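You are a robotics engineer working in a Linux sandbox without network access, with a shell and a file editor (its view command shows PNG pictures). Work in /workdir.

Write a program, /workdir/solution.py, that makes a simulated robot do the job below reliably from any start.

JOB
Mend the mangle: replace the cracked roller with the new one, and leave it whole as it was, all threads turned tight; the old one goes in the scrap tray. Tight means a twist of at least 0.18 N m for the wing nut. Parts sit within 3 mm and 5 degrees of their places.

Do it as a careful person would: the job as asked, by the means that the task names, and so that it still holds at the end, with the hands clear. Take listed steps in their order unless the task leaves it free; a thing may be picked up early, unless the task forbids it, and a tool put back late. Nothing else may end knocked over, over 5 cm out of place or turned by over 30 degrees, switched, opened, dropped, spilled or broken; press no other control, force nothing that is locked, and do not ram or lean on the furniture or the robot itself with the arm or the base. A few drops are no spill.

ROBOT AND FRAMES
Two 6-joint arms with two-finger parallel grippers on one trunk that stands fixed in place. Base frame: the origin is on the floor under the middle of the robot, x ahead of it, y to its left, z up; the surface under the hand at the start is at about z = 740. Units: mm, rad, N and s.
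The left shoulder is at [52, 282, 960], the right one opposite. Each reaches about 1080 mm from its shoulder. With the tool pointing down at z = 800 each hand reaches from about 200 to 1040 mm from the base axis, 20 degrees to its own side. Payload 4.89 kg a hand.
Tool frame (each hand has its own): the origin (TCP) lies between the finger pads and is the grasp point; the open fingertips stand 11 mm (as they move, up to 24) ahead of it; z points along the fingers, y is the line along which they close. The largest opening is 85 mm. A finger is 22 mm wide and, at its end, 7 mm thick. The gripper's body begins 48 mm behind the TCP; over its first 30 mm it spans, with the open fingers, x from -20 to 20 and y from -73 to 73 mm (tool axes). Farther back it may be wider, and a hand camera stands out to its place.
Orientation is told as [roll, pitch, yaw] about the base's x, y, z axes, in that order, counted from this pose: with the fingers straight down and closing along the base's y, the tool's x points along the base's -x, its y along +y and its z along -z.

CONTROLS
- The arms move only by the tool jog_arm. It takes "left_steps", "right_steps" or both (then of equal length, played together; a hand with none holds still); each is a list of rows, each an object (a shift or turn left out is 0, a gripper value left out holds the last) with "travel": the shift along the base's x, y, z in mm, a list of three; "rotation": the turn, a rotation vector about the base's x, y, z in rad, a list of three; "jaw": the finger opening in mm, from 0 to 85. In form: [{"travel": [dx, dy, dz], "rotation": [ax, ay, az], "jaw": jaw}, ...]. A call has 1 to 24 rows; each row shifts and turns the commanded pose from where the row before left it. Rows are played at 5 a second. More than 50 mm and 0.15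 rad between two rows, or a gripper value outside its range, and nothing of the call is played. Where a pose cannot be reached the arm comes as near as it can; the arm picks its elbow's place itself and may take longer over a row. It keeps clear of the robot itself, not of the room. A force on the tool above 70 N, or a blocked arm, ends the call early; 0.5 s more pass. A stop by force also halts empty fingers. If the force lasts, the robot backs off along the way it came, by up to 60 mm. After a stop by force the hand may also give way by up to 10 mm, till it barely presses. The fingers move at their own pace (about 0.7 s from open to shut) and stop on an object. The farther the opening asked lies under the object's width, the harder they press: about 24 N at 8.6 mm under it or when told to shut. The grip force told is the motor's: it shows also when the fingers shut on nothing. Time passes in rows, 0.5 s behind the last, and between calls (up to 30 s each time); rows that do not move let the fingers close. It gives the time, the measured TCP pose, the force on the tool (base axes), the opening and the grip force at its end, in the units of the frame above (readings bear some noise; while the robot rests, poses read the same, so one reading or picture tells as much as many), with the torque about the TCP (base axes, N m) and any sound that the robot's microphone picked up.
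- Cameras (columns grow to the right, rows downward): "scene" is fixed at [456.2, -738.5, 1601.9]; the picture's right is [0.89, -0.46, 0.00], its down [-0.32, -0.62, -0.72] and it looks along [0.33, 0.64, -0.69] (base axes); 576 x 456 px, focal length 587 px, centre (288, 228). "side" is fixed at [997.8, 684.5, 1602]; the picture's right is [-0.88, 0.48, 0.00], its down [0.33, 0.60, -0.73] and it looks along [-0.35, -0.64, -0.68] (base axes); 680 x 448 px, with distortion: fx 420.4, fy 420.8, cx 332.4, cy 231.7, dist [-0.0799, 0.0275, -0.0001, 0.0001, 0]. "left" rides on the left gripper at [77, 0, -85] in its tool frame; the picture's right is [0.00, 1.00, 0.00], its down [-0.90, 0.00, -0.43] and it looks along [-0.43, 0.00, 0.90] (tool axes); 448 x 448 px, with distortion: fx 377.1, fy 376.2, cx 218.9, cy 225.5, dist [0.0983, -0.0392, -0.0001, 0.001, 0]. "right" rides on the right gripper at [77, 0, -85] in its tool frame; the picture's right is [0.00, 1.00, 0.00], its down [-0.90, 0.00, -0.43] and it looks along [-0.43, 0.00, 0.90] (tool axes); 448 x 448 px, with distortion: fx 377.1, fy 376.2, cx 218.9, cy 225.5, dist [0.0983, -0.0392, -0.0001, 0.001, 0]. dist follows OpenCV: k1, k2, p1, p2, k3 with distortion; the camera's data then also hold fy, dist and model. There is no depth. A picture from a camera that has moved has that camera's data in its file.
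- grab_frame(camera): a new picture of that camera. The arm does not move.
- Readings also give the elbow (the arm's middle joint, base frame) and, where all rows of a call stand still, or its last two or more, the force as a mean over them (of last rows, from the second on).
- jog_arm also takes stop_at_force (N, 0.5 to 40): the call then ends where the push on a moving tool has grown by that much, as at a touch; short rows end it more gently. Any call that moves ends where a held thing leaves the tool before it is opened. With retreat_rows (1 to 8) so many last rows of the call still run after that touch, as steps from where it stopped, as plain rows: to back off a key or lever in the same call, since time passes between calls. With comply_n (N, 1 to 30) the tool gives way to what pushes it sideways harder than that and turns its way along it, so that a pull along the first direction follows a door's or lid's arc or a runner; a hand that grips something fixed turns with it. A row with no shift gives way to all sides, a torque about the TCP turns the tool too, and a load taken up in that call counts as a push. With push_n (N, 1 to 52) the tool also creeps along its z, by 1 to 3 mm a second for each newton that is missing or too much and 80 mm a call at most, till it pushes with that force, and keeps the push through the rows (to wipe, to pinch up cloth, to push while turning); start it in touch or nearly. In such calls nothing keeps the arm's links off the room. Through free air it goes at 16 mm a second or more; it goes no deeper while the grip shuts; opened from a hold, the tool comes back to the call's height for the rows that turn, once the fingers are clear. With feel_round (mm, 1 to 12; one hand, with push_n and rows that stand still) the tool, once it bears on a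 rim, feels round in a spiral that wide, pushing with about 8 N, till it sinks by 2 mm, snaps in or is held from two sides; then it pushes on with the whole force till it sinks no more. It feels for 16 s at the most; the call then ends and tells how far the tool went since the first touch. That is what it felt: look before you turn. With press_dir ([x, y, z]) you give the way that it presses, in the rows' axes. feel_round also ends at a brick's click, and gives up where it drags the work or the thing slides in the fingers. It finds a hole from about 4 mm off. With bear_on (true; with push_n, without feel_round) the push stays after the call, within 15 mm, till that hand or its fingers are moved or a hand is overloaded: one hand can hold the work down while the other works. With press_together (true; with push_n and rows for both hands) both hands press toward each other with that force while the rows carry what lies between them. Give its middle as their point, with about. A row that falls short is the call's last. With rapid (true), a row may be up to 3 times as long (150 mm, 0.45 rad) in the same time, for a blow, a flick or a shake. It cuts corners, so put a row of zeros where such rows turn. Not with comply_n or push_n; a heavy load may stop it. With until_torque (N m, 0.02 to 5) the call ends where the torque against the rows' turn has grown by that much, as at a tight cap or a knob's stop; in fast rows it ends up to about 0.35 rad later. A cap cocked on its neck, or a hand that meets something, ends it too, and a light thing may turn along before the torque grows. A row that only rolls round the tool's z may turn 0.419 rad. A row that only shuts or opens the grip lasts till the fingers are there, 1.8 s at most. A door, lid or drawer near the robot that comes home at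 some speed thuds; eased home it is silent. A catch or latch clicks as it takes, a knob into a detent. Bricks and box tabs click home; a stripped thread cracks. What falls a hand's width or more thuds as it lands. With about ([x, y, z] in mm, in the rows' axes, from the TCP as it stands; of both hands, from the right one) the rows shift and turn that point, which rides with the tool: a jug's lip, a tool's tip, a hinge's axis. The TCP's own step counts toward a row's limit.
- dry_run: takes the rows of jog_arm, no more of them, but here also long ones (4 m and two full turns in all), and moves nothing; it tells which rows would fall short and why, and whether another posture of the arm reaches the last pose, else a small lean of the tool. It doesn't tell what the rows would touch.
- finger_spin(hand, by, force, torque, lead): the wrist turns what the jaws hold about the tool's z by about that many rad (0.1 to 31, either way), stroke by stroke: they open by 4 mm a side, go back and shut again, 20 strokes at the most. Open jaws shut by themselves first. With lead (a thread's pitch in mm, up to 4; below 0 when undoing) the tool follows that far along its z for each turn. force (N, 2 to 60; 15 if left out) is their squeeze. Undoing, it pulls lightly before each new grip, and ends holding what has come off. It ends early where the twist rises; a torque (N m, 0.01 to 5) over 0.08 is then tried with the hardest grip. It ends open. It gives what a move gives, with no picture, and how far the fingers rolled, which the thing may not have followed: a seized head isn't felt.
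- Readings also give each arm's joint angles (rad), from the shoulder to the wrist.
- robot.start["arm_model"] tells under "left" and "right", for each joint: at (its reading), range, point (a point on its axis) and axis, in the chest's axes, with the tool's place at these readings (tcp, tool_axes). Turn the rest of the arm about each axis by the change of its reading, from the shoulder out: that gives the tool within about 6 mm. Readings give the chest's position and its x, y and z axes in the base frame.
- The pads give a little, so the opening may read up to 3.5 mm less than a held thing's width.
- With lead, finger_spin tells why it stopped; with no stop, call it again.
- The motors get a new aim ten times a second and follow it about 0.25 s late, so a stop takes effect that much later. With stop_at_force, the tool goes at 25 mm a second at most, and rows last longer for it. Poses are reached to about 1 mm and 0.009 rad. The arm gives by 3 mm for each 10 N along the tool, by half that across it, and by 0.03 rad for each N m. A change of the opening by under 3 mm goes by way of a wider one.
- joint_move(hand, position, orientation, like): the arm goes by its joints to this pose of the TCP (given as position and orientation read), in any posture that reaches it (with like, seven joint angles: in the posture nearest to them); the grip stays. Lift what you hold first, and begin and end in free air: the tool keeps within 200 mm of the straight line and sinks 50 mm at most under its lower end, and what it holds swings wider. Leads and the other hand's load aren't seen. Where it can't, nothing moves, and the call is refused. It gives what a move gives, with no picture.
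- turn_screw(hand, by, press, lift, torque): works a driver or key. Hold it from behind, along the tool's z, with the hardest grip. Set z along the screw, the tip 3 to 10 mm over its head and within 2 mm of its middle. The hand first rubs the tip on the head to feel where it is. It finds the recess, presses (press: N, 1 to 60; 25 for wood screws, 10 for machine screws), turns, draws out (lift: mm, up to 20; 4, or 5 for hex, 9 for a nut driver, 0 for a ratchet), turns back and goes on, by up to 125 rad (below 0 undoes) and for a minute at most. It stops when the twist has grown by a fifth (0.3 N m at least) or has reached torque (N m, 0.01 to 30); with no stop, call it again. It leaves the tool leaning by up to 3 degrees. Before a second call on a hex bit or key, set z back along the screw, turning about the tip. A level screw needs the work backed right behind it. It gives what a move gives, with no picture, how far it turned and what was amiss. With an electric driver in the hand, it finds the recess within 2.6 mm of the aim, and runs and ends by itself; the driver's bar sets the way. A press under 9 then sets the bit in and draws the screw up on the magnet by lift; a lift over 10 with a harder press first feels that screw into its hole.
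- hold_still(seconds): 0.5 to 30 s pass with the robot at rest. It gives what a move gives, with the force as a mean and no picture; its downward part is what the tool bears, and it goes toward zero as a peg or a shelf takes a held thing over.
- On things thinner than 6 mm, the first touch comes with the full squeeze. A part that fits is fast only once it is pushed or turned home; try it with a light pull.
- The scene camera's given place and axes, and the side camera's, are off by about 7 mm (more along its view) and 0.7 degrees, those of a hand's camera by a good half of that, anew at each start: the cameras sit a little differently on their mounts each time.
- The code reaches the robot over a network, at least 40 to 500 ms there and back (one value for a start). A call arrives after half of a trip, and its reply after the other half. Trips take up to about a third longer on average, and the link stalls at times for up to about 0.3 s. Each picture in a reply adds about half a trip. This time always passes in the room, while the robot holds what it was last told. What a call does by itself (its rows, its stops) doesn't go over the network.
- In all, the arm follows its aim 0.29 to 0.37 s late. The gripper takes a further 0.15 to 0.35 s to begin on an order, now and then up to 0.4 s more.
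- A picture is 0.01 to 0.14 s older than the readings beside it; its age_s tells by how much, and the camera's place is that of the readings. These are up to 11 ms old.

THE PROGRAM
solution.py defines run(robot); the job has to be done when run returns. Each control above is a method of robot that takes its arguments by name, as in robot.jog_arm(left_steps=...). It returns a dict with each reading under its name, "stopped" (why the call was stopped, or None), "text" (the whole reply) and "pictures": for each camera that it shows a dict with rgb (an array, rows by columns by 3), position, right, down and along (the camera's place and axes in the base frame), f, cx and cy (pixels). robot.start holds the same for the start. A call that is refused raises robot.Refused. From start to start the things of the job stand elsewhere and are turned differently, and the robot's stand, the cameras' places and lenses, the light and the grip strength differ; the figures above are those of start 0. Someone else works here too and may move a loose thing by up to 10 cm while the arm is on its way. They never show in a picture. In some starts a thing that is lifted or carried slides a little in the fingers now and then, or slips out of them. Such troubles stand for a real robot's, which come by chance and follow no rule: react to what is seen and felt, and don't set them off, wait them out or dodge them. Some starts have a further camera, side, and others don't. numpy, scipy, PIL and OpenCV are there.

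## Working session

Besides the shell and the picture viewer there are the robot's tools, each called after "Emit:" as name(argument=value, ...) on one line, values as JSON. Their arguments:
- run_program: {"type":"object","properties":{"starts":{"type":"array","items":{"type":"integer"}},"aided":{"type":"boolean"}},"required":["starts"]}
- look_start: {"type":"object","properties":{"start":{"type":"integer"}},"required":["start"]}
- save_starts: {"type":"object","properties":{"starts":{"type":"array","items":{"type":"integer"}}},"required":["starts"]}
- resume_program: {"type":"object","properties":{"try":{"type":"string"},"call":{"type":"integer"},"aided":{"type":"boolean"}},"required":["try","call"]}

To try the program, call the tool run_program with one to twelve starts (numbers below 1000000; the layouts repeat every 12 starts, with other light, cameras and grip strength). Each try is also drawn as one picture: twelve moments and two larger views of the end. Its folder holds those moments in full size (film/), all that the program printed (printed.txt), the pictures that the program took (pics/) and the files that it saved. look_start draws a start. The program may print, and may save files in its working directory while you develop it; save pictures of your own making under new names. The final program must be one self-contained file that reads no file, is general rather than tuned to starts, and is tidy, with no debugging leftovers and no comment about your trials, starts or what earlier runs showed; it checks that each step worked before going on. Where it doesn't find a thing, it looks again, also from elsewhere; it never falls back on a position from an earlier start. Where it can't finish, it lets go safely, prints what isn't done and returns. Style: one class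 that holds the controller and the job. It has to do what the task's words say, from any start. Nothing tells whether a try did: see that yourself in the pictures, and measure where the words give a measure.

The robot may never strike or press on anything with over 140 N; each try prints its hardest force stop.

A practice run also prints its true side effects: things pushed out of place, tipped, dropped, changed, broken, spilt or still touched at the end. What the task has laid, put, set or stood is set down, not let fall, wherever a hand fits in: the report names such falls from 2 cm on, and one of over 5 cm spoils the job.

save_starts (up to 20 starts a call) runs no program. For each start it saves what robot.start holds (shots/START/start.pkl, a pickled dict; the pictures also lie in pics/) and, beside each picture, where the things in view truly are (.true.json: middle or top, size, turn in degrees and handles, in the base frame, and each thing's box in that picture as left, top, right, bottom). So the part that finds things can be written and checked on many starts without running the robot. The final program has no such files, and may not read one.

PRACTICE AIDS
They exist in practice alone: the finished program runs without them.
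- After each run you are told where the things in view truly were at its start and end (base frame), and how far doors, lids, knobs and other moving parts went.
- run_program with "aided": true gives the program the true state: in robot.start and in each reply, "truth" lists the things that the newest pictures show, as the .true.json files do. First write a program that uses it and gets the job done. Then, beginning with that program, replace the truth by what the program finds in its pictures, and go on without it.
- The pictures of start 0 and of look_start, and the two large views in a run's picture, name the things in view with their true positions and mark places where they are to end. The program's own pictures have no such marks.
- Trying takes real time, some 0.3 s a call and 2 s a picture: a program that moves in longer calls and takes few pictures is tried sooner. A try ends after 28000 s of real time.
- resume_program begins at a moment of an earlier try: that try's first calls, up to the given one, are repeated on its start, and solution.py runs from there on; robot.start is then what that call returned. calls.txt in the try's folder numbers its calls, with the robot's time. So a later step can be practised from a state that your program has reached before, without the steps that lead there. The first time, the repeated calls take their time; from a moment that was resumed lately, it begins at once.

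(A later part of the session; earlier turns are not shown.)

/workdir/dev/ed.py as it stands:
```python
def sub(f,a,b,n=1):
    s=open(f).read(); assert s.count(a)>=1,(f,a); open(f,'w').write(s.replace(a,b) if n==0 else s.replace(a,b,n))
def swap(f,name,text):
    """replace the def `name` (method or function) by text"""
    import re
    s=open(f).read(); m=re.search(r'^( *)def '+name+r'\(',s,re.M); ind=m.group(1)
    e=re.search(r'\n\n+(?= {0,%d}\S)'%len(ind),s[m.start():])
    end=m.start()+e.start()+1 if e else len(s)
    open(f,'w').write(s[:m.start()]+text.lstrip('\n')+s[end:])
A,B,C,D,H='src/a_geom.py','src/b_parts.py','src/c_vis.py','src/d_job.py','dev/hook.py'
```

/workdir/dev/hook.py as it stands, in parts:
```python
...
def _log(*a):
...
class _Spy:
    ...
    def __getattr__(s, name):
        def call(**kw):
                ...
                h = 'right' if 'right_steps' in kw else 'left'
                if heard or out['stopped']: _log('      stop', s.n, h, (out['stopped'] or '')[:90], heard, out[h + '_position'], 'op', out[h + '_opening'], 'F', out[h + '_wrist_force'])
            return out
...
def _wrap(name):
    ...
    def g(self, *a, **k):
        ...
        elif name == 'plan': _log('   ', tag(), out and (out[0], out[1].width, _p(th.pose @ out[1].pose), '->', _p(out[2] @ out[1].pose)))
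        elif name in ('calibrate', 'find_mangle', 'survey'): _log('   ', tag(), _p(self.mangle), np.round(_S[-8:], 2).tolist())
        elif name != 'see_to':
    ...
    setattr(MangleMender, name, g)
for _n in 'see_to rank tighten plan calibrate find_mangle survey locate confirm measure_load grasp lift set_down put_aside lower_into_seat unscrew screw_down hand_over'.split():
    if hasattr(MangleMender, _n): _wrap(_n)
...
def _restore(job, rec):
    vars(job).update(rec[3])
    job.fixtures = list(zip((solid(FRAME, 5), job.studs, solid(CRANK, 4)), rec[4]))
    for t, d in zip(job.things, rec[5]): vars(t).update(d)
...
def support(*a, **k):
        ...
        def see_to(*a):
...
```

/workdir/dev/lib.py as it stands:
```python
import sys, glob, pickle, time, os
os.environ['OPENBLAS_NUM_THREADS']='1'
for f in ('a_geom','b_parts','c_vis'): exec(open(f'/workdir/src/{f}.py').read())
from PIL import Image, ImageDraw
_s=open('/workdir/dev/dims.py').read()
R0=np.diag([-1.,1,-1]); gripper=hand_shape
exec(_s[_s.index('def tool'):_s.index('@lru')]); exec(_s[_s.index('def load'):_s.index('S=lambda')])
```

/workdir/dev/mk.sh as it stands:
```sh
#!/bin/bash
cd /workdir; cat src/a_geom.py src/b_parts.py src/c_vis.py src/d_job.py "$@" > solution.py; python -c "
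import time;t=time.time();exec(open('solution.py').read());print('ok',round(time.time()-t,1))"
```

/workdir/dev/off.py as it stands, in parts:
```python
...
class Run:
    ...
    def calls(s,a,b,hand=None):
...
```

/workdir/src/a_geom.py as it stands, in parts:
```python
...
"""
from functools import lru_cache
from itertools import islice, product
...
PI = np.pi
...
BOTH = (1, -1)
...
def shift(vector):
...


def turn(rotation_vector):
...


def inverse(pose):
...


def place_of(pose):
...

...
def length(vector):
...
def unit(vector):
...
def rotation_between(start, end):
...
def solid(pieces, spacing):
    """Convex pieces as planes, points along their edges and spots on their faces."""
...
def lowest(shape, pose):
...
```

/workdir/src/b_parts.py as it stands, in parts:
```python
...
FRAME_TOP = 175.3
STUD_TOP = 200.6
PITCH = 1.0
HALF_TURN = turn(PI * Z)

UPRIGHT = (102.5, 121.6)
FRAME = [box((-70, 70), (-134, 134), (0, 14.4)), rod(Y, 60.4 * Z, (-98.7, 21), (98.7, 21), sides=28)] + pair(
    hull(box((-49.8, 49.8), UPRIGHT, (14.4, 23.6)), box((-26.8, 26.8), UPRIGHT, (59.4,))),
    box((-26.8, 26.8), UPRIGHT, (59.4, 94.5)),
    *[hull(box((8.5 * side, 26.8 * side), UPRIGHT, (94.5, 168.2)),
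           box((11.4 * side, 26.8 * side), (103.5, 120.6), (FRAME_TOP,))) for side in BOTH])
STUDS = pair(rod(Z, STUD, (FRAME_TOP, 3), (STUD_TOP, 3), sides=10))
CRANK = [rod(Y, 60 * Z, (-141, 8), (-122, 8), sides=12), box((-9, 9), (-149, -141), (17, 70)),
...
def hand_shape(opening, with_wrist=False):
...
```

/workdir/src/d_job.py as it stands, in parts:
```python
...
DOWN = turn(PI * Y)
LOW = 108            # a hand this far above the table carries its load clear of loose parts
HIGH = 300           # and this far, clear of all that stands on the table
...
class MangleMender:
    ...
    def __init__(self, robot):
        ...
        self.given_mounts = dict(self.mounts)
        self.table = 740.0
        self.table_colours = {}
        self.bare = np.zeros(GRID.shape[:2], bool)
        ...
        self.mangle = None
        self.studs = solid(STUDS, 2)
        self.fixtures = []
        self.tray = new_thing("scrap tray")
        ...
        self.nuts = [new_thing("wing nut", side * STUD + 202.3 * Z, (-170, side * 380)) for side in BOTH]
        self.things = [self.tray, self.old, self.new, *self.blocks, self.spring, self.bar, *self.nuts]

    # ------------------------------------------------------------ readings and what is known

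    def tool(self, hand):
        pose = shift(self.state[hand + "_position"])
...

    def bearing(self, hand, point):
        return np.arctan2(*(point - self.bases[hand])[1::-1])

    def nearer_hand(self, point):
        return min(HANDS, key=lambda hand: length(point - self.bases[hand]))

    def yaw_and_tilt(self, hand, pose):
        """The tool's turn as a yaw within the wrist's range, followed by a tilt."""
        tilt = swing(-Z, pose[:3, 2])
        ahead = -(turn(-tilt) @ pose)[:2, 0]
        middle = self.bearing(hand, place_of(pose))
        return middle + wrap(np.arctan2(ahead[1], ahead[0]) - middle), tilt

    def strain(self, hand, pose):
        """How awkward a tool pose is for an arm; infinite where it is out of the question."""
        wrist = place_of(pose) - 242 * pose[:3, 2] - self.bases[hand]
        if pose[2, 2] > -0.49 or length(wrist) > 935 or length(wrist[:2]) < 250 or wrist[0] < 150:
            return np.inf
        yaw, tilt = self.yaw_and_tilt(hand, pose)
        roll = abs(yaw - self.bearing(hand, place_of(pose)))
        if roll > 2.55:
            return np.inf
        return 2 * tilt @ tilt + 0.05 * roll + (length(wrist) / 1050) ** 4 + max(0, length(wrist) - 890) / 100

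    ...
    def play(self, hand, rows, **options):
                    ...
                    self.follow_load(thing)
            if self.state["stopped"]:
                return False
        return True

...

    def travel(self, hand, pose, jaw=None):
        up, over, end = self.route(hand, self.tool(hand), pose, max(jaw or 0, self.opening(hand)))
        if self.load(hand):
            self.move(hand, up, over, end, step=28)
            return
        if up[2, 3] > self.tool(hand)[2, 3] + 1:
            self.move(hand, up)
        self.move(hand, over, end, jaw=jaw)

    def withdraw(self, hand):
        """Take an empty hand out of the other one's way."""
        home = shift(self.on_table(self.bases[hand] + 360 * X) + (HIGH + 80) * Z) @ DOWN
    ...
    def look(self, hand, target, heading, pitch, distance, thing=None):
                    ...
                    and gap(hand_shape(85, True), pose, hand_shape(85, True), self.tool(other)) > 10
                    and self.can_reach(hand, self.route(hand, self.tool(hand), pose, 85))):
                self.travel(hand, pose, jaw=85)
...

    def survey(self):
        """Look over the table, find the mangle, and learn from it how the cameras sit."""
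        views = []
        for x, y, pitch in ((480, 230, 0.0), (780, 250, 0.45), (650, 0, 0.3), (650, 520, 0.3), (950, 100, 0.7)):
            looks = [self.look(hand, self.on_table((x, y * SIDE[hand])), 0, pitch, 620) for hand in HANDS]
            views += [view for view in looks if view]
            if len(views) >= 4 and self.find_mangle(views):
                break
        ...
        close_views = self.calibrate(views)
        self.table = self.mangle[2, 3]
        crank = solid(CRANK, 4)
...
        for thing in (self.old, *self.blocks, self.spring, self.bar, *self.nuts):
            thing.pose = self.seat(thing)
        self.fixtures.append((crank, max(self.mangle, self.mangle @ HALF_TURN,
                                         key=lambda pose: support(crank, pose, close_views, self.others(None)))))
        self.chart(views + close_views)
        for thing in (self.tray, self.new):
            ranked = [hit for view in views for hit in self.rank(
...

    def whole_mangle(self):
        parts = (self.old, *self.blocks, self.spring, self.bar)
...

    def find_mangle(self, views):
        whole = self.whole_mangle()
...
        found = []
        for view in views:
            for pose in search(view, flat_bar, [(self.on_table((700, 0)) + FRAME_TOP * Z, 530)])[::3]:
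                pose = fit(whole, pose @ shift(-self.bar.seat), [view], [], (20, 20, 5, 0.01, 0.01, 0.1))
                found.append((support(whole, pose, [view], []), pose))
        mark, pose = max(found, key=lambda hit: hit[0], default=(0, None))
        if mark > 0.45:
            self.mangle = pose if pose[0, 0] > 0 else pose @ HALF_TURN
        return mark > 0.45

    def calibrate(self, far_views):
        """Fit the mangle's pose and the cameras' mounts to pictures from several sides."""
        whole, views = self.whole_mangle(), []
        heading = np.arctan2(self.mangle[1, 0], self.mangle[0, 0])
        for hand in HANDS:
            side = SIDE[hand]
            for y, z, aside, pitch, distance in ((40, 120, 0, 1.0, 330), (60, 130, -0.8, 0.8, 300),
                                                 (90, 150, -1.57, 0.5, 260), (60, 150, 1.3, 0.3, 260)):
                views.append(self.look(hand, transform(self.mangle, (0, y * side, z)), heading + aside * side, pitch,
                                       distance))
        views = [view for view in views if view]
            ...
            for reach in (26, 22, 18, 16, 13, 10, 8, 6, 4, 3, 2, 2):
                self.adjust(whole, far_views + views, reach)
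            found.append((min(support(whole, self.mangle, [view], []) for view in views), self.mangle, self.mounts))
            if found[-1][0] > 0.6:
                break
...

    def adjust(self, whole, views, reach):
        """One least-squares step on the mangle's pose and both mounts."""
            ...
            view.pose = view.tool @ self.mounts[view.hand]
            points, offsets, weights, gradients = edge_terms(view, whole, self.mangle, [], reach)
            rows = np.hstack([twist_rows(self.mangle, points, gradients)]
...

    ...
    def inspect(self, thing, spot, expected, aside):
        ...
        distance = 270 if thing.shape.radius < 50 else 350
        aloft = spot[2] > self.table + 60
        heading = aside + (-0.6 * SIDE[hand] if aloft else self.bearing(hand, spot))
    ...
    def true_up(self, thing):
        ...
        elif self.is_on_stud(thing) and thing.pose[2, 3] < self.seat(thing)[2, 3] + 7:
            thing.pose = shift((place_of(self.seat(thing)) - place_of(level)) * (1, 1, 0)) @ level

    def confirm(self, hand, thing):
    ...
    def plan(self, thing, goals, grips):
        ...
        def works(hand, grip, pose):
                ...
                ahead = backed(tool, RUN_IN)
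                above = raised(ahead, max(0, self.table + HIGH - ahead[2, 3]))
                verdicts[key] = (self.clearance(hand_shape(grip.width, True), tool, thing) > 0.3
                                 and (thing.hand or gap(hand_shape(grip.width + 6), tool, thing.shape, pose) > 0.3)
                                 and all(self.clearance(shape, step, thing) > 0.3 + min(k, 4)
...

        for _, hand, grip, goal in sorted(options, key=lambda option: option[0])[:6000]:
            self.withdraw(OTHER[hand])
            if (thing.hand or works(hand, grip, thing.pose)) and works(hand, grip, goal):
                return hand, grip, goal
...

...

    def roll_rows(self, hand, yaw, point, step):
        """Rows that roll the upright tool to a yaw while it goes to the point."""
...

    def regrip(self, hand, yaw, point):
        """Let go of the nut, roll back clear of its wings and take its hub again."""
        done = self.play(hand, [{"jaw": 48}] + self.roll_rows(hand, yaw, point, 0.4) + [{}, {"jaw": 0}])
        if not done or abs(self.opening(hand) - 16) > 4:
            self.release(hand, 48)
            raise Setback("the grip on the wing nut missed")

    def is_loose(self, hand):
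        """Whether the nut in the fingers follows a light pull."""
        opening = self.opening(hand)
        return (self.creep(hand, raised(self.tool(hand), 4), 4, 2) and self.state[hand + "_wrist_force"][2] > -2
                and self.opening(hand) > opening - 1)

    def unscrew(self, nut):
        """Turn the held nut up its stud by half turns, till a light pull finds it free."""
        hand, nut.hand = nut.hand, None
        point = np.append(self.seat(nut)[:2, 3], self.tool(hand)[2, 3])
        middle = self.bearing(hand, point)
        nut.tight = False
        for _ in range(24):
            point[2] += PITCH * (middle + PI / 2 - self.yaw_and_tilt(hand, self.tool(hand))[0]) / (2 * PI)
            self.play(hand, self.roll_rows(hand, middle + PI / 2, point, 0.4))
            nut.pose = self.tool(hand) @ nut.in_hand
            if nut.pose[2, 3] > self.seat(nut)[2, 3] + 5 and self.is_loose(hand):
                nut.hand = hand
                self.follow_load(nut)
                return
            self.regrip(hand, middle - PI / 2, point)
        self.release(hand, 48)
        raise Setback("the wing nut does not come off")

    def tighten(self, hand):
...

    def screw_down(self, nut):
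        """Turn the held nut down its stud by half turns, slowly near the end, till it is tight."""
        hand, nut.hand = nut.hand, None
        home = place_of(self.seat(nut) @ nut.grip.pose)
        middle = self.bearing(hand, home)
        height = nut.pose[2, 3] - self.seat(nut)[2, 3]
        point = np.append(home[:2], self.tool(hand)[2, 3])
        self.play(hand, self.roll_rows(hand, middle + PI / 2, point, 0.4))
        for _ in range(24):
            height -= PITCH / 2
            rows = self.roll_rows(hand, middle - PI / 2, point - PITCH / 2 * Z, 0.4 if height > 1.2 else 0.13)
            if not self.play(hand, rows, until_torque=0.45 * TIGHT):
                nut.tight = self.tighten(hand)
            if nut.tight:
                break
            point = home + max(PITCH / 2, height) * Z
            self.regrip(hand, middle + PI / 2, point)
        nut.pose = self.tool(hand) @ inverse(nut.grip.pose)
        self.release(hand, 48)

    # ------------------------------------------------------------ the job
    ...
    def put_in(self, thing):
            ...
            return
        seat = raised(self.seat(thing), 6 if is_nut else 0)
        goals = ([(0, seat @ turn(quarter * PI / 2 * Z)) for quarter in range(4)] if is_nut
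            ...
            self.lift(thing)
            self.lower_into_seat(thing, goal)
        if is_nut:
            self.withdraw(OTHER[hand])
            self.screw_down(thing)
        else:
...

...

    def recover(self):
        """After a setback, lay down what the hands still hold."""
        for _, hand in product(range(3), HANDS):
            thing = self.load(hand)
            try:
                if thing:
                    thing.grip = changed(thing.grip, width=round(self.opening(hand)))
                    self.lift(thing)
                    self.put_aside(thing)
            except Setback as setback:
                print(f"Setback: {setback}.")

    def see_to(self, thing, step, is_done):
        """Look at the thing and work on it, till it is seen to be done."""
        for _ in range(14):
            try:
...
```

```bash
cd /workdir; grep "grasp wing" runs/018_start34/log.txt | head -3 | cut -c1-100; python - <<'E'
exec(open('/workdir/dev/off.py').read())
R=Run('018_start34')
import re
n=int(re.findall(r' c(\d+) ',[l for l in open(R.dir+'/log.txt') if 'grasp wing' in l][1])[0]); R.calls(n-3,n+11)
print(R.rec[n+2][2]['text'][:900])
R=Run('018_start29'); n=int(re.findall(r' c(\d+) ',[l for l in open(R.dir+'/log.txt') if 'lower_into_seat wing' in l][0])[0]); R.calls(n-4,n+16)
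E
```

```text
    118s c60 p15 cpu43 grasp wing nut [812.0, 37.7, 939.5] yaw90.1 tilt0.0 
    197s c97 p19 cpu48 grasp wing nut [812.0, 37.7, 942.8] yaw-128.0 tilt0.0 
    305s c142 p24 cpu53 grasp wing nut [776.3, 261.7, 940.0] yaw89.9 tilt0.0 
94 l 14 [-0.2, -0.3, -41.6] {'stop_': 5}  [812.5, 37.7, 959.7] [0.002, 0.003, -2.241] 33.9 [-0.7, -0.3, -0.5] 0.0 
96 l 2 [-0.5, -0.0, -2.5] {'stop_': 5}  [812.6, 37.7, 957.7] [0.002, -0.005, -2.232] 33.9 [0.4, -0.9, -0.1] -0.02 
97 l 2 [0, 0, 0] {}  [812.0, 38.1, 956.6] [0.0, -0.005, -2.232] 16.8 [-1.7, 0.7, 0.4] -0.02 
98 l 9 [0.0, -0.4, 0.5] {}  [811.9, 37.7, 957.1] [0.004, 0.0, 1.098] 16.8 [-4.3, 0.4, 0.2] -0.02 
99 l 11 [0.1, -0.0, 0.0] {}  [812.1, 37.8, 957.4] [-0.009, -0.005, -2.035] 16.8 [-2.9, 1.7, 0.4] -0.01 
100 l 8 [-0.1, -0.1, 0.2] {}  [812.0, 37.7, 957.9] [0.002, 0.0, 1.095] 16.8 [-3.7, 2.9, 1.7] -0.03 
101 l 11 [0.0, -0.0, -0.3] {}  [811.8, 37.6, 956.9] [-0.002, -0.001, -2.04] 16.8 [-2.4, 1.7, -0.4] -0.02 
102 l 8 [0.2, 0.1, 1.2] {}  [812.0, 37.9, 957.5] [0.002, -0.005, 1.107] 16.8 [-3.1, 2.8, -2.0] -0.02 
103 l 11 [0.0, -0.2, 0.6] {}  [812.3, 38.2, 960.7] [-0.002, -0.007, -2.047] 16.4 [-1.2, 0.6, 0.2] -0.02 
104 l 8 [-0.3, -0.5, -2.1] {}  [812.0, 37.7, 961.2] [-0.002, -0.005, 1.099] 16.4 [-3.8, 2.4, 4.6] -0.03 
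105 l 2 [0.0, 0.0, 4.0] {'stop_': 4} row 2  [812.0, 37.7, 961.2] [0.0, -0.005, 1.099] 16.4 [-4.4, 2.6, 0.6] -0.05 
106 l 11 [0.0, -0.0, -2.6] {}  [811.7, 36.9, 957.7] [-0.005, -0.007, -2.037] 16.6 [-1.8, 0.9, 0.1] 0.01 
107 l 8 [0.3, 0.8, 1.4] {}  [812.4, 38.7, 957.8] [-0.002, -0.005, 1.103] 16.6 [1.1, 2.3, -2.8] -0.05 
108 l 11 [-0.4, -1.0, 1.3] {}  [811.4, 36.8, 961.2] [-0.002, -0.004, -2.049] 16.2 [-2.2, 0.9, 0.4] 0.05 
clock: 204.0
left_position: [812.1, 37.8, 957.4]
left_orientation: [-0.009, -0.005, -2.035]
left_wrist_force: [-2.9, 1.7, 0.4]
left_mean force: [-1.39, 0.79, 0.29]
left_moment: [0.02, 0.07, -0.01]
left_opening: 16.8
left_grip_force: 41.0
left_joint angles: [0.309, 0.941, 0.0, 0.656, 1.588, 1.567, -1.726]
left_elbow: [385.7, 308.1, 1208.1]
right_position: [419.3, -421.8, 1120.1]
right_orientation: [0.0, -0.002, 0.007]
right_wrist_force: [0.7, -0.5, 0.2]
right_mean force: [-0.05, -0.12, 0.0]
right_moment: [0.01, 0.02, -0.02]
right_opening: 85.1
right_grip_force: 0.1
right_joint angles: [-0.387, -0.384, 0.0, 1.934, 1.552, 1.571, -0.394]
right_elbow: [-84.1, -355.3, 1355.4]
left joints allow a turn about the tool's z of: [1.222, -4.712]
chest position: [-0.1, 0.2, 959.9]
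chest axes: [[1.0, 0.0, 0.0001], [0.0, 1.0, 0.0], [-0.0001, 0.0, 1.0]]
473 l 2 [1.0, -0.7, -9.4] {}  [676.6, 262.3, 971.1] [-0.016, -0.024, -1.578] 16.0 [0.5, -1.0, 0.4] 0.0 
474 l 2 [0.3, -0.4, 0.5] {}  [677.4, 260.7, 972.0] [-0.007, -0.028, -1.578] 16.0 [0.3, -0.3, -0.1] -0.01 
475 l 2 [-0.5, 1.2, -0.4] {}  [676.7, 262.1, 971.1] [-0.012, -0.016, -1.569] 16.0 [0.4, 0.4, -0.5] 0.01 
476 l 5 [0.2, -0.2, -13.0] {'stop_': 5} row 5  [676.2, 262.5, 962.9] [-0.012, -0.024, -1.578] 16.0 [-3.7, 0.7, 1.4] -0.01 
477 r 14 [-121.4, -560.3, 16.5] {}  [420.7, -419.7, 1118.2] [-0.002, -0.004, -0.002] 85.2 [0.6, -0.7, 0.6] 0.03 
478 l 8 [-0.1, -0.3, 0.0] {}  [676.4, 264.0, 962.7] [-0.009, -0.03, 1.325] 15.4 [0.1, 4.9, 0.6] 0.01 
479 l 8 [-0.3, -1.8, -0.3] {'until': 0.18000000000000002}  [675.6, 259.7, 962.3] [-0.014, -0.026, -1.817] 14.8 [-4.4, -1.9, 1.3] 0.06 
480 l 11 [0.5, 2.5, 0.1] {}  [676.3, 263.5, 961.7] [-0.009, -0.021, 1.316] 15.4 [-3.3, 1.1, 0.3] 0.03 
481 l 8 [-0.2, -1.3, 0.2] {'until': 0.18000000000000002}  [675.9, 260.6, 961.3] [-0.016, -0.024, -1.825] 15.4 [-5.7, -2.8, 0.2] 0.04 
482 l 11 [0.2, 1.6, 0.6] {}  [676.3, 263.1, 962.9] [-0.005, -0.026, 1.321] 14.9 [-5.7, 2.3, 0.7] -0.04 
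483 l 8 [-0.2, -0.9, -1.5] {'until': 0.18000000000000002}  [676.0, 260.9, 962.3] [-0.014, -0.028, -1.831] 14.9 [-7.0, -2.2, 2.3] 0.01 
484 l 11 [0.1, 1.3, -0.9] {}  [676.3, 264.1, 960.1] [-0.007, -0.021, 1.328] 15.5 [-3.3, 0.4, 0.7] -0.05 
485 l 8 [-0.2, -1.9, 0.8] {'until': 0.18000000000000002}  [675.8, 260.4, 959.4] [-0.012, -0.029, -1.824] 15.5 [-3.8, -7.7, -1.9] 0.03 
486 l 11 [0.3, 1.8, 1.5] {}  [676.5, 264.4, 963.1] [-0.007, -0.021, 1.325] 14.5 [-3.1, 0.8, 0.8] -0.01 
487 l 8 [-0.4, -2.2, -2.7] {'until': 0.18000000000000002}  [675.7, 259.7, 962.4] [-0.009, -0.028, -1.829] 14.5 [-2.6, -4.9, 1.1] 0.04 
488 l 11 [0.4, 2.5, -2.0] {}  [676.4, 264.3, 959.6] [-0.007, -0.024, 1.327] 15.1 [-0.9, -0.1, -0.7] -0.01 
489 l 8 [-0.3, -2.1, 0.3] {'until': 0.18000000000000002}  [675.6, 259.8, 959.2] [-0.009, -0.028, -1.827] 15.1 [-3.0, -3.2, -0.8] 0.02 
490 l 11 [0.5, 2.4, 0.7] {}  [676.6, 264.4, 959.3] [-0.004, -0.021, 1.325] 15.1 [-3.1, 0.7, 0.0] 0.02 
491 l 8 [-0.5, -2.2, 0.1] {'until': 0.18000000000000002}  [675.8, 259.9, 959.2] [-0.01, -0.026, -1.827] 15.1 [-2.4, -4.8, 0.9] 0.01 
492 l 11 [0.3, 2.3, 0.2] {}  [676.0, 263.4, 959.6] [-0.01, -0.024, 1.325] 14.6 [0.5, -1.0, 0.8] -0.01 
```

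```bash
cd /workdir; python - <<'E'
exec(open('/workdir/dev/off.py').read())
import collections
msgs=collections.Counter(); D=[]; shown=0
for s in (24,25,29,30,33):
    R=Run(f'018_start{s}'); C={h:np.array(R.rec[0][h+'_position']) for h in HANDS}; k={h:0 for h in HANDS}; last={h:np.zeros(3) for h in HANDS}
    for n,r in enumerate(R.rec):
        if n==0 or r[0]!='jog_arm' or isinstance(r[2],str): continue
        h='left' if 'left_steps' in r[1] else 'right'; rows=r[1][h+'_steps']; d=np.sum([x.get('travel',[0,0,0]) for x in rows],0); M=np.array(r[2][h+'_position'])
        if r[2]['stopped'] or 'out of reach' in r[2]['text']:
            msgs[(r[2]['stopped'] or 'short').split('): ')[-1]]+=1
            C[h]=C[h]+unit(d)*(unit(d)@(M-C[h])) if "row's line" in (r[2]['stopped'] or '') else M; k[h]=0; last[h]=M-C[h]; continue
        C[h]=C[h]+d; k[h]+=1; e=M-C[h]
        if length(np.array(r[2][h+'_wrist_force']))<2: D.append((length(d),*e,*last[h],*unit(d)))
        if s==25 and h=='left' and (n<45 or 330<n<365): print(n,d.round(1),e.round(1))
        last[h]=e
D=np.array(D)
for a,b in ((-1,.01),(.01,1.5),(1.5,4),(4,20),(20,100),(100,2000)):
    m=(D[:,0]>a)&(D[:,0]<=b); print(a,b,m.sum(),'std e',D[m,1:4].std(0),'std de',(D[m,1:4]-D[m,4:7]).std(0),'along',((D[m,1:4]-D[m,4:7])*D[m,7:]).sum(1).mean().round(2))
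print(msgs)
E
```

```text
3 [-28.8  85.3  93.7] [-0.6  1.8 -2.3]
5 [ -92.   187.3 -129.9] [-2.8  1.6 -2.8]
11 [ 169.  -168.7   95.6] [-3.2  2.1 -2.6]
13 [-166.4  168.4  -95.3] [ 3.1  1.2 -0.6]
19 [ 103.3 -418.3  116.9] [ 2.9  1.2 -2. ]
21 [-109.3  419.1 -117.5] [ 2.8  2.9 -4.3]
27 [ 144.4 -414.2  -68.8] [-1.3  0.7 -3.8]
30 [143.4 123.    3.4] [-0.6  0.  -2.2]
33 [ 99.3 -10.6  16.5] [ 0.1  0.8 -0.1]
36 [  -7.5 -107.6  -30.3] [-1.   0.9  1. ]
38 [-375.9  409.7   76.1] [-1.4 -2.4  3.3]
334 [  75.  -176.1 -193.5] [-3.  -4.9  1.6]
338 [ 16.   -6.3 -83.1] [-3.3 -8.4 -0.7]
340 [-0.1  3.8 -7.7] [-3.1 -7.1  1.2]
341 [-0.2 -1.3 -1.8] [-2.5 -7.   1.1]
342 [-0.6 -0.2  0.1] [-2.4 -7.7  1.2]
343 [ -0.2   0.7 -42.1] [-2.5 -8.3  1.1]
345 [ 0.   0.7 -2.9] [-2.9 -8.5  0.4]
346 [0 0 0] [-2.9 -8.6  0.4]
347 [0. 0. 8.] [-4.3 -7.8  0.5]
348 [ 285.5 -177.   207.2] [-1.8 -6.3  0.6]
353 [-3.8 -1.6 -9.3] [-2.  -6.5  1.3]
355 [  1.    1.1 -54.3] [-2.7 -8.1  3.2]
356 [0 0 0] [-2.7 -8.1  3.2]
357 [-1.2 -0.1 55. ] [-2.6 -7.2 -0.3]
360 [-35.   52.6  76.6] [-3.  -8.   0.2]
362 [0.  0.  4.1] [-2.9 -7.8  0. ]
363 [-336.8  305.6   92.2] [-0.7 -6.  -0.1]
-1 0.01 154 std e [2.16 3.27 1.12] std de [0.22 0.17 0.23] along 0.0
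0.01 1.5 166 std e [2.55 3.33 1.4 ] std de [0.49 0.56 0.59] along 0.28
1.5 4 98 std e [2.53 3.31 1.19] std de [0.48 0.85 0.72] along 0.34
4 20 185 std e [2.46 3.82 1.42] std de [0.54 0.66 0.83] along -0.02
20 100 290 std e [2.53 3.4  1.25] std de [0.92 1.01 1.1 ] along -0.18
100 2000 454 std e [2.51 3.18 1.6 ] std de [1.4  1.41 1.5 ] along 0.09
Counter({"the force on the tool changed by as much as was asked; the commanded pose now lies on the row's line, as far along as the tool got": 123, 'the torque grew by the amount asked; the commanded pose is now the measured one': 7, 'the held thing left the tool; the commanded pose is now the measured one': 2})
```

```bash
cd /workdir
python - <<'E'
exec(open('dev/ed.py').read())
sub(D,'''LOW = 108 ''','''ARM_SPAN = 811       # upper arm and forearm, all but stretched
LOW = 108 ''')
swap(D,'bearing','''
    def bearing(self, hand, point):
        """The yaw of an arm whose wrist is over the point; the wrist stands 134 mm to the side of the arm."""
        x, y = (point - self.bases[hand])[:2]
        return np.arctan2(y, x) + SIDE[hand] * np.arcsin(134 / max(np.hypot(x, y), 200))

    def room_above(self, hand, pose):
        """How far the arm can raise the tool from this pose; below zero if the pose is out of reach."""
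        wrist = place_of(backed(pose, 242))
        yaw = self.bearing(hand, wrist)
        x, y, z = wrist - self.bases[hand] - 100 * unit(np.cross(pose[:3, 2], (-np.sin(yaw), np.cos(yaw), 0)))
        most = np.sqrt(max(0, ARM_SPAN ** 2 - x * x - y * y))
        return most - z if abs(z) < most else -1
''')
swap(D,'strain','''
    def strain(self, hand, pose):
        """How awkward a tool pose is for an arm; infinite where it is out of the question."""
        wrist = pose[:3, 3] - 242 * pose[:3, 2] - self.bases[hand]
        if pose[2, 2] > -0.49 or length(wrist[:2]) < 250 or wrist[0] < 150 or self.room_above(hand, pose) < 0:
            return np.inf
        yaw, tilt = self.yaw_and_tilt(hand, pose)
        roll = abs(yaw - self.bearing(hand, place_of(pose)))
        return 2 * tilt @ tilt + 0.05 * roll + (length(wrist) / 1000) ** 4 if roll < 2.7 else np.inf
''')
sub(D,'''            if self.state["stopped"]:
                return False
''','''            if self.state["stopped"] or "out of reach" in self.state["text"]:
                return False
''')
swap(D,'route','''
    def route(self, hand, end, jaw):
        """Stops that lead up, across and down to a pose, no higher than need be."""
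        start = self.tool(hand)
        short = length(start[:2, 3] - end[:2, 3]) < 30
        line = self.path(hand, [start, end], 20)
        rooms = [max(0, self.room_above(hand, pose)) for pose in line]
        openings = {round(opening) for opening in (jaw, self.opening(hand)) if opening}
        for height in self.table + np.arange(0 if short else LOW, HIGH + 40, 12):
            stops = [raised(pose, np.clip(height - pose[2, 3], 0, room)) for pose, room in zip(line, rooms)]
            if height > min(start[2, 3], end[2, 3]) - 12 and (short or all(map(self.is_charted, stops))) and all(
                    self.is_free(hand, pose, opening) for pose in stops for opening in openings):
                break
        heights = [pose[2, 3] for pose in stops]
        bends = np.flatnonzero(np.abs(np.diff(heights, 2)) > 0.2) + 1
        return [stops[k] for k in (0, *bends, -1)] + [end]
''')
swap(D,'travel','''
    def travel(self, hand, pose, jaw=None):
        """Go to a pose by a clear way; over ground that isn't known to be clear, come down by feel."""
        stops = self.route(hand, pose, jaw)
        if jaw and stops[0][2, 3] > self.tool(hand)[2, 3] + 1:
            self.move(hand, stops.pop(0))
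        self.move(hand, *stops[:None if self.is_charted(pose) else -1], step=28 if self.load(hand) else 45, jaw=jaw)
        if not self.is_charted(pose) and not self.creep(hand, pose, 6, 5):
            self.move(hand, stops[-2])
            raise Setback(f"something is in the way of the {hand} hand")
''')
sub(D,"self.route(hand, self.tool(hand), pose, 85)","self.route(hand, pose, 85)")
sub(D,'''                above = raised(ahead, max(0, self.table + HIGH - ahead[2, 3]))
                verdicts[key] = (self.clearance(hand_shape(grip.width, True), tool, thing) > 0.3
''','''                above = raised(ahead, max(0, min(self.table + HIGH - ahead[2, 3], self.room_above(hand, ahead))))
                rise = max(60, self.table + STUD_TOP + 30 - lowest(thing.shape, pose)) if self.is_aloft(pose) else 90
                verdicts[key] = (self.room_above(hand, tool) > rise
                                 and self.clearance(hand_shape(grip.width, True), tool, thing) > 0.3
''')
sub(D,'''    def bearing(self''','''    def is_aloft(self, pose):
        return pose[2, 3] > self.table + 60

    def bearing(self''')
sub(D,"aloft = spot[2] > self.table + 60","aloft = self.is_aloft(shift(spot))")
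sub(D,'''            thing.pose = shift((place_of(self.seat(thing)) - place_of(level)) * (1, 1, 0)) @ level
''','''            thing.pose = shift(place_of(self.seat(thing)) - place_of(level)) @ level
            thing.pose[2, 3] = max(thing.pose[2, 3], level[2, 3])
''')
# survey
sub(D,"((480, 230, 0.0), (780, 250, 0.45), (650, 0, 0.3), (650, 520, 0.3), (950, 100, 0.7))","((720, 60, 0.3), (800, 360, 0.45), (500, 330, 0.0), (450, 0, 0.0), (950, 100, 0.7))")
sub(D,"if len(views) >= 4 and self.find_mangle(views):","if len(views) >= 6 and self.find_mangle(views):")
sub(D,'''        self.table = self.mangle[2, 3]
        crank = solid(CRANK, 4)
        self.fixtures = [(solid(FRAME, 5), self.mangle), (self.studs, self.mangle)]
        for thing in (self.old, *self.blocks, self.spring, self.bar, *self.nuts):
            thing.pose = self.seat(thing)
        self.fixtures.append((crank, max(self.mangle, self.mangle @ HALF_TURN,
                                         key=lambda pose: support(crank, pose, close_views, self.others(None)))))
        self.chart(views + close_views)
''','''        self.note_mangle(close_views)
        self.chart(views + close_views)
        self.fine_tune(views + close_views)
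        self.note_mangle(close_views)
''')
swap(D,'whole_mangle','''
    def note_mangle(self, views):
        """Enter the mangle with its parts among the known things, with the crank at the end where it is seen."""
        self.table = self.mangle[2, 3]
        self.fixtures = [(self.frame, self.mangle), (self.studs, self.mangle)]
        for thing in (self.old, *self.blocks, self.spring, self.bar, *self.nuts):
            thing.pose = self.seat(thing)
        self.fixtures.append((self.crank, max(self.mangle, self.mangle @ HALF_TURN,
                                              key=lambda pose: support(self.crank, pose, views, self.others(None)))))
''')
sub(D,'''        self.studs = solid(STUDS, 2)
''','''        self.frame, self.studs, self.crank = solid(FRAME, 5), solid(STUDS, 2), solid(CRANK, 4)
''')
sub(D,'''self.spring, self.bar, *self.nuts]

''','''self.spring, self.bar, *self.nuts]
        inner = [piece + part.seat for part in (self.old, *self.blocks, self.spring, self.bar) for piece in part.pieces]
        self.whole = solid(FRAME + inner + [NUT[0] + nut.seat for nut in self.nuts], 6)

''')
swap(D,'find_mangle','''
    def find_mangle(self, views):
        """Find the top bar in one of the views, with the rest of the mangle under it."""
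        flat_bar = changed(self.bar, lies=[lie for lie in self.bar.lies if lie[2, 2] > 0.9])
        best = 0.45
        for view in views:
            for pose in search(view, flat_bar, [(self.on_table((700, 0)) + FRAME_TOP * Z, 530)])[::3]:
                pose = fit(self.whole, pose @ shift(-self.bar.seat), [view], [], (20, 20, 5, 0.01, 0.01, 0.1))
                mark = support(self.whole, pose, [view], [])
                if mark > best:
                    best, self.mangle = mark, pose if pose[0, 0] > 0 else pose @ HALF_TURN
            if best > 0.7:
                break
        return self.mangle is not None
''')
sub(D,"whole, views = self.whole_mangle(), []","views = []")
sub(D,"self.adjust(whole, far_views + views, reach)","self.adjust(far_views + views, reach)")
sub(D,"found.append((min(support(whole, self.mangle, [view], []) for view in views), self.mangle, self.mounts))","mark = min(support(self.whole, self.mangle, [view], []) for view in views)\n            found.append((mark, self.mangle, self.mounts))")
sub(D,"if found[-1][0] > 0.6:","if mark > 0.6:")
sub(D,'''    def adjust(self, whole, views, reach):''','''    def fine_tune(self, views):
        """Add pictures from right above the nuts, half a turn apart: they fix the mounts at the fingers' range."""
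        for hand, nut in zip(HANDS, self.nuts):
            for way in BOTH:
                target = place_of(nut.pose)
                view = self.look(hand, target, self.bearing(hand, target) + way * PI / 2, 0.44, 155, nut)
                views = views + [view] * 3 if view else views
        for reach in (8, 6, 5, 4, 3, 3, 2, 2):
            self.adjust(views, reach)

    def adjust(self, views, reach):''')
sub(D,"edge_terms(view, whole,","edge_terms(view, self.whole,")
sub(H,"zip((solid(FRAME, 5), job.studs, solid(CRANK, 4)), rec[4])","zip((job.frame, job.studs, job.crank), rec[4])")
# nuts
sub(D,"        self.table = 740.0\n","        self.wobble = {hand: np.zeros(3) for hand in HANDS}\n        self.table = 740.0\n")
swap(D,'roll_rows','''
    def roll(self, hand, yaw, travel, step=0.39, before=(), after=(), **options):
        """Roll the upright tool to a yaw while it travels; False if that was cut short.

        The tool wobbles a little as it rolls; that is learned and taken off the travel."""
        start = self.tool(hand)
        angle = yaw - self.yaw_and_tilt(hand, start)[0]
        count = int(abs(angle) / step) + 1
        row = {"rotation": [0, 0, angle / count], "travel": ((travel - angle * self.wobble[hand]) / count).tolist()}
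        try:
            done = self.play(hand, [*before, *[row] * count, *after], **options)
        except self.robot.Refused:
            if step < 0.15:
                raise
            return self.roll(hand, yaw, travel, 0.14, before, after, **options)
        if done:
            self.wobble[hand][:2] += 0.04 * angle * (place_of(self.tool(hand)) - place_of(start) - travel)[:2]
        return done
''')
swap(D,'regrip','''
    def regrip(self, hand, yaw, point):
        """Let go of the nut, roll back clear of its wings and take its hub again."""
        travel = 0.7 * (point - place_of(self.tool(hand)))
        done = self.roll(hand, yaw, travel, before=[{"jaw": 48}], after=[{}, {"jaw": 0}])
        if not done or abs(self.opening(hand) - 16) > 4:
            raise Setback("the grip on the wing nut missed")
''')
swap(D,'is_loose','''
    def is_loose(self, hand):
        """Whether the nut in the fingers follows a light pull."""
        start, opening = self.tool(hand), self.opening(hand)
        self.creep(hand, raised(start, 6), 4, 2)
        return self.tool(hand)[2, 3] > start[2, 3] + 2 and self.opening(hand) > opening - 1
''')
swap(D,'unscrew','''
    def unscrew(self, nut):
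        """Turn the held nut up its stud by half turns, till a light pull finds it free."""
        hand, nut.hand, nut.tight = nut.hand, None, False
        home = place_of(self.seat(nut) @ nut.grip.pose)
        middle = self.bearing(hand, home)
        height = nut.pose[2, 3] - self.seat(nut)[2, 3]
        for _ in range(24):
            rise = PITCH * (middle + PI / 2 - self.yaw_and_tilt(hand, self.tool(hand))[0]) / (2 * PI)
            height += rise
            self.roll(hand, middle + PI / 2, rise * Z)
            if height > THREAD - 1 and self.is_loose(hand):
                nut.hand = hand
                self.follow_load(nut)
                return
            self.regrip(hand, middle - PI / 2, home + min(height, THREAD) * Z)
        raise Setback("the wing nut does not come off")
''')
swap(D,'screw_down','''
    def screw_down(self, nut):
        """Turn the held nut down its stud by half turns, slowly near the end, till it is tight."""
        hand, nut.hand = nut.hand, None
        home = place_of(self.seat(nut) @ nut.grip.pose)
        middle = self.bearing(hand, home)
        height = min(nut.pose[2, 3] - self.seat(nut)[2, 3], THREAD)
        self.set_jaw(hand, 48)
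        self.settle(hand, shift(home + height * Z) @ turn(self.yaw_and_tilt(hand, self.tool(hand))[0] * Z) @ DOWN)
        for _ in range(20):
            self.regrip(hand, middle + PI / 2, home + max(PITCH / 2, height) * Z)
            height -= PITCH / 2
            step = 0.39 if height > 1.2 else 0.135
            if not self.roll(hand, middle - PI / 2, -PITCH / 2 * Z, step, until_torque=0.45 * TIGHT):
                nut.tight = self.tighten(hand)
            if nut.tight:
                break
        nut.pose = self.tool(hand) @ inverse(nut.grip.pose)
        self.release(hand, 48)
''')
sub(B,"PITCH = 1.0\n","PITCH = 1.0\nTHREAD = 6.0\n")
sub(D,"6 if is_nut else 0","THREAD if is_nut else 0")
sub(D,'''            self.lower_into_seat(thing, goal)
''','''            self.lower_into_seat(thing, goal)
            thing.pose = goal
''')
sub(D,'''            self.withdraw(OTHER[hand])
            self.screw_down(thing)''','''            self.screw_down(thing)''')
sub(D,'''        self.set_jaw(hand, 48)
        self.settle(hand, shift(home''','''        self.set_jaw(hand, 48)
        self.withdraw(OTHER[hand])
        self.settle(hand, shift(home''')
swap(D,'recover','''
    def recover(self):
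        """After a setback, lay down what the hands still hold and take them clear."""
        for _, hand in product(range(3), HANDS):
            thing, opening = self.load(hand), round(self.opening(hand))
            try:
                if thing:
                    thing.grip = changed(thing.grip, width=opening)
                    self.lift(thing)
                    self.put_aside(thing)
                elif not self.is_free(hand, self.tool(hand), opening, 3):
                    self.release(hand, min(85, max(30, opening + 16)))
            except (Setback, self.robot.Refused) as setback:
                print(f"Setback: {setback}.")
''')
sub(D,'''        for hand in HANDS:
            self.withdraw(hand)


def run''','''        for hand in HANDS:
            with suppress(Setback):
                self.withdraw(hand)


def run''')
sub(D,'''            except Setback as setback:
                print(f"Setback: {setback}.")
                self.recover()''','''            except (Setback, self.robot.Refused) as setback:
                print(f"Setback: {setback}.")
                self.recover()''')
sub(A,"from functools","from contextlib import suppress\nfrom functools")
sub(H,"('calibrate', 'find_mangle', 'survey')","('calibrate', 'find_mangle', 'survey', 'fine_tune')")
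sub(H,"see_to rank tighten","see_to rank fine_tune tighten")
sub(H,"if heard or out['stopped']:","if 'out of reach' in out['text']: _log('      SHORT', s.n, h, out[h + '_position'])\n                if heard or out['stopped']:")
E
cat > dev/x_feel.py <<'E'
def _extra(job):
    def mend():
        job.survey()
        for th in (job.nuts[1], job.nuts[0], job.bar, job.spring, job.blocks[1], job.blocks[0], job.old):
            def step(th):
                hand, grip, goal = job.plan(th, job.table_goals(th, [(0, Z)], job.mangle[:3, 3] - 200 * X if th is job.old else None), th.fitting_grips)
                job.grasp(hand, th, grip); nut = th.pieces is NUT
                if job.is_on_stud(th): job.unscrew(th)
                seat = raised(job.seat(th), 6 * nut)
                if nut: seat = shift(place_of(seat)) @ turn(np.arctan2(th.pose[1, 0], th.pose[0, 0]) * Z)
                job.lift(th)
                for off in ((0, 0), (.7, 0), (0, -1.2), (-1.7, .5), (1.5, 2)) if nut else () if th is job.blocks[1] else ((2, 0), (0, 2), (-3.5, 0), (0, -3.5)):
                    hover = job.table + STUD_TOP + 14 - lowest(th.shape, seat)
                    job.travel(hand, raised(seat, hover) @ inverse(th.in_hand)); job.measure_load(th)
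                    aim = shift((*off, 0)) @ seat @ inverse(th.in_hand)
                    job.settle(hand, raised(aim, hover - 8))
                    for f in (5, 9):
                        job.creep(hand, raised(aim, -4), f)
                        if th.pose[2, 3] < seat[2, 3] + 1.8: break
                    s = f'FEEL {th.name} {off} plain {np.round(th.pose[:3,3]-seat[:3,3],1)}'
                    if th.pose[2, 3] > seat[2, 3] + 1.8:
                        t = job.state['clock']; job.play(hand, [{}] * 4, push_n=6, feel_round=4, press_dir=[0, 0, -1])
                        s += f' felt {np.round(th.pose[:3,3]-seat[:3,3],1)} {job.state["clock"]-t:.0f}s F{job.state[hand+"_wrist_force"]} rot{np.round(rotation_between(aim, job.tool(hand)),2)} {job.state["stopped"]} ' + str([l for l in job.state['text'].split('\n') if 'fe' in l or 'touch' in l])
                    _log(s); job.lift(th)
                job.set_down(th, goal)
            job.see_to(th, step, job.is_off)
    job.mend = mend
E
dev/mk.sh dev/hook.py dev/x_feel.py
```

```text
ok 0.7
```

Emit:
run_program(starts=[33,24], aided=true)

```text
start 33: the program ran to its end; ended at 1270 s after 536 calls; force stops 0; side effects: none; picture: runs/019_start33/film.png
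truly, at the start (base frame, mm): new roller middle [776.0, 452.0, 764.0], turned -166.0 degrees; bearing block middle [744.0, 262.0, 870.0], turned -90.0 degrees; bearing block middle [744.0, 38.0, 870.0], turned -90.0 degrees; leaf spring middle [744.0, 150.0, 902.0], turned -90.0 degrees; top bar middle [744.0, 150.0, 923.0], turned -90.0 degrees; wing nut middle [726.0, 262.0, 942.0], turned -90.0 degrees; wing nut middle [762.0, 38.0, 942.0], turned -90.0 degrees; cracked roller middle [744.0, 150.0, 843.0], turned -90.0 degrees; scrap top [874.0, -160.0, 744.0], turned -90.0 degrees
truly, at the end (base frame, mm): new roller middle [776.0, 452.0, 764.0], turned -166.0 degrees; bearing block middle [599.0, 541.0, 759.0], turned -90.0 degrees; bearing block middle [529.0, -190.0, 759.0], turned -90.0 degrees; leaf spring middle [610.0, 150.0, 753.0], turned -90.0 degrees; top bar middle [519.0, 89.0, 748.0], turned -90.0 degrees; wing nut middle [560.0, 330.0, 751.0], turned -69.0 degrees; wing nut middle [632.0, -90.0, 751.0], turned -49.0 degrees; cracked roller middle [429.0, -222.0, 761.0], turned -90.0 degrees; scrap top [874.0, -160.0, 744.0], turned -90.0 degrees
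truly, parts that move: mangle crank turns from 0 (shut) to 360 (open) degrees: 0 at the start, 0 to 0 on the way, 0 at the end
Setback: the right arm was held up.
Setback: the wing nut is not well in the fingers.
Setback: the left arm was held up.
Setback: the right arm was held up.
Setback: the left arm was held up.

start 24: the program ran to its end; ended at 1154 s after 577 calls; force stops 0; side effects: none; picture: runs/019_start24/film.png
truly, at the start (base frame, mm): new roller middle [727.0, 363.0, 765.0], turned 6.0 degrees; bearing block middle [744.0, 112.0, 870.0], turned -90.0 degrees; bearing block middle [744.0, -112.0, 870.0], turned -90.0 degrees; leaf spring middle [744.0, 0.0, 902.0], turned -90.0 degrees; top bar middle [744.0, 0.0, 923.0], turned -90.0 degrees; wing nut middle [726.0, 112.0, 942.0], turned -90.0 degrees; wing nut middle [762.0, -112.0, 942.0], turned -90.0 degrees; cracked roller middle [744.0, 0.0, 843.0], turned -90.0 degrees; scrap top [874.0, -310.0, 744.0], turned -90.0 degrees
truly, at the end (base frame, mm): new roller middle [727.0, 363.0, 765.0], turned 6.0 degrees; bearing block middle [570.0, 240.0, 759.0], turned -90.0 degrees; bearing block middle [548.0, -239.0, 759.0], turned -90.0 degrees; leaf spring middle [590.0, 0.0, 753.0], turned -90.0 degrees; top bar middle [491.0, 11.0, 748.0], turned -90.0 degrees; wing nut middle [572.0, -378.0, 751.0], turned -80.0 degrees; cracked roller middle [701.0, -403.0, 760.0], turned -90.0 degrees; scrap top [874.0, -310.0, 744.0], turned -90.0 degrees; scrap tray middle [874.0, -310.0, 752.0], turned -90.0 degrees
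truly, parts that move: mangle crank turns from 0 (shut) to 360 (open) degrees: 0 at the start, 0 to 0 on the way, 0 at the end
Setback: something is in the way under the wing nut.
Setback: something is in the way under the cracked roller.
Setback: the cracked roller slipped.
```

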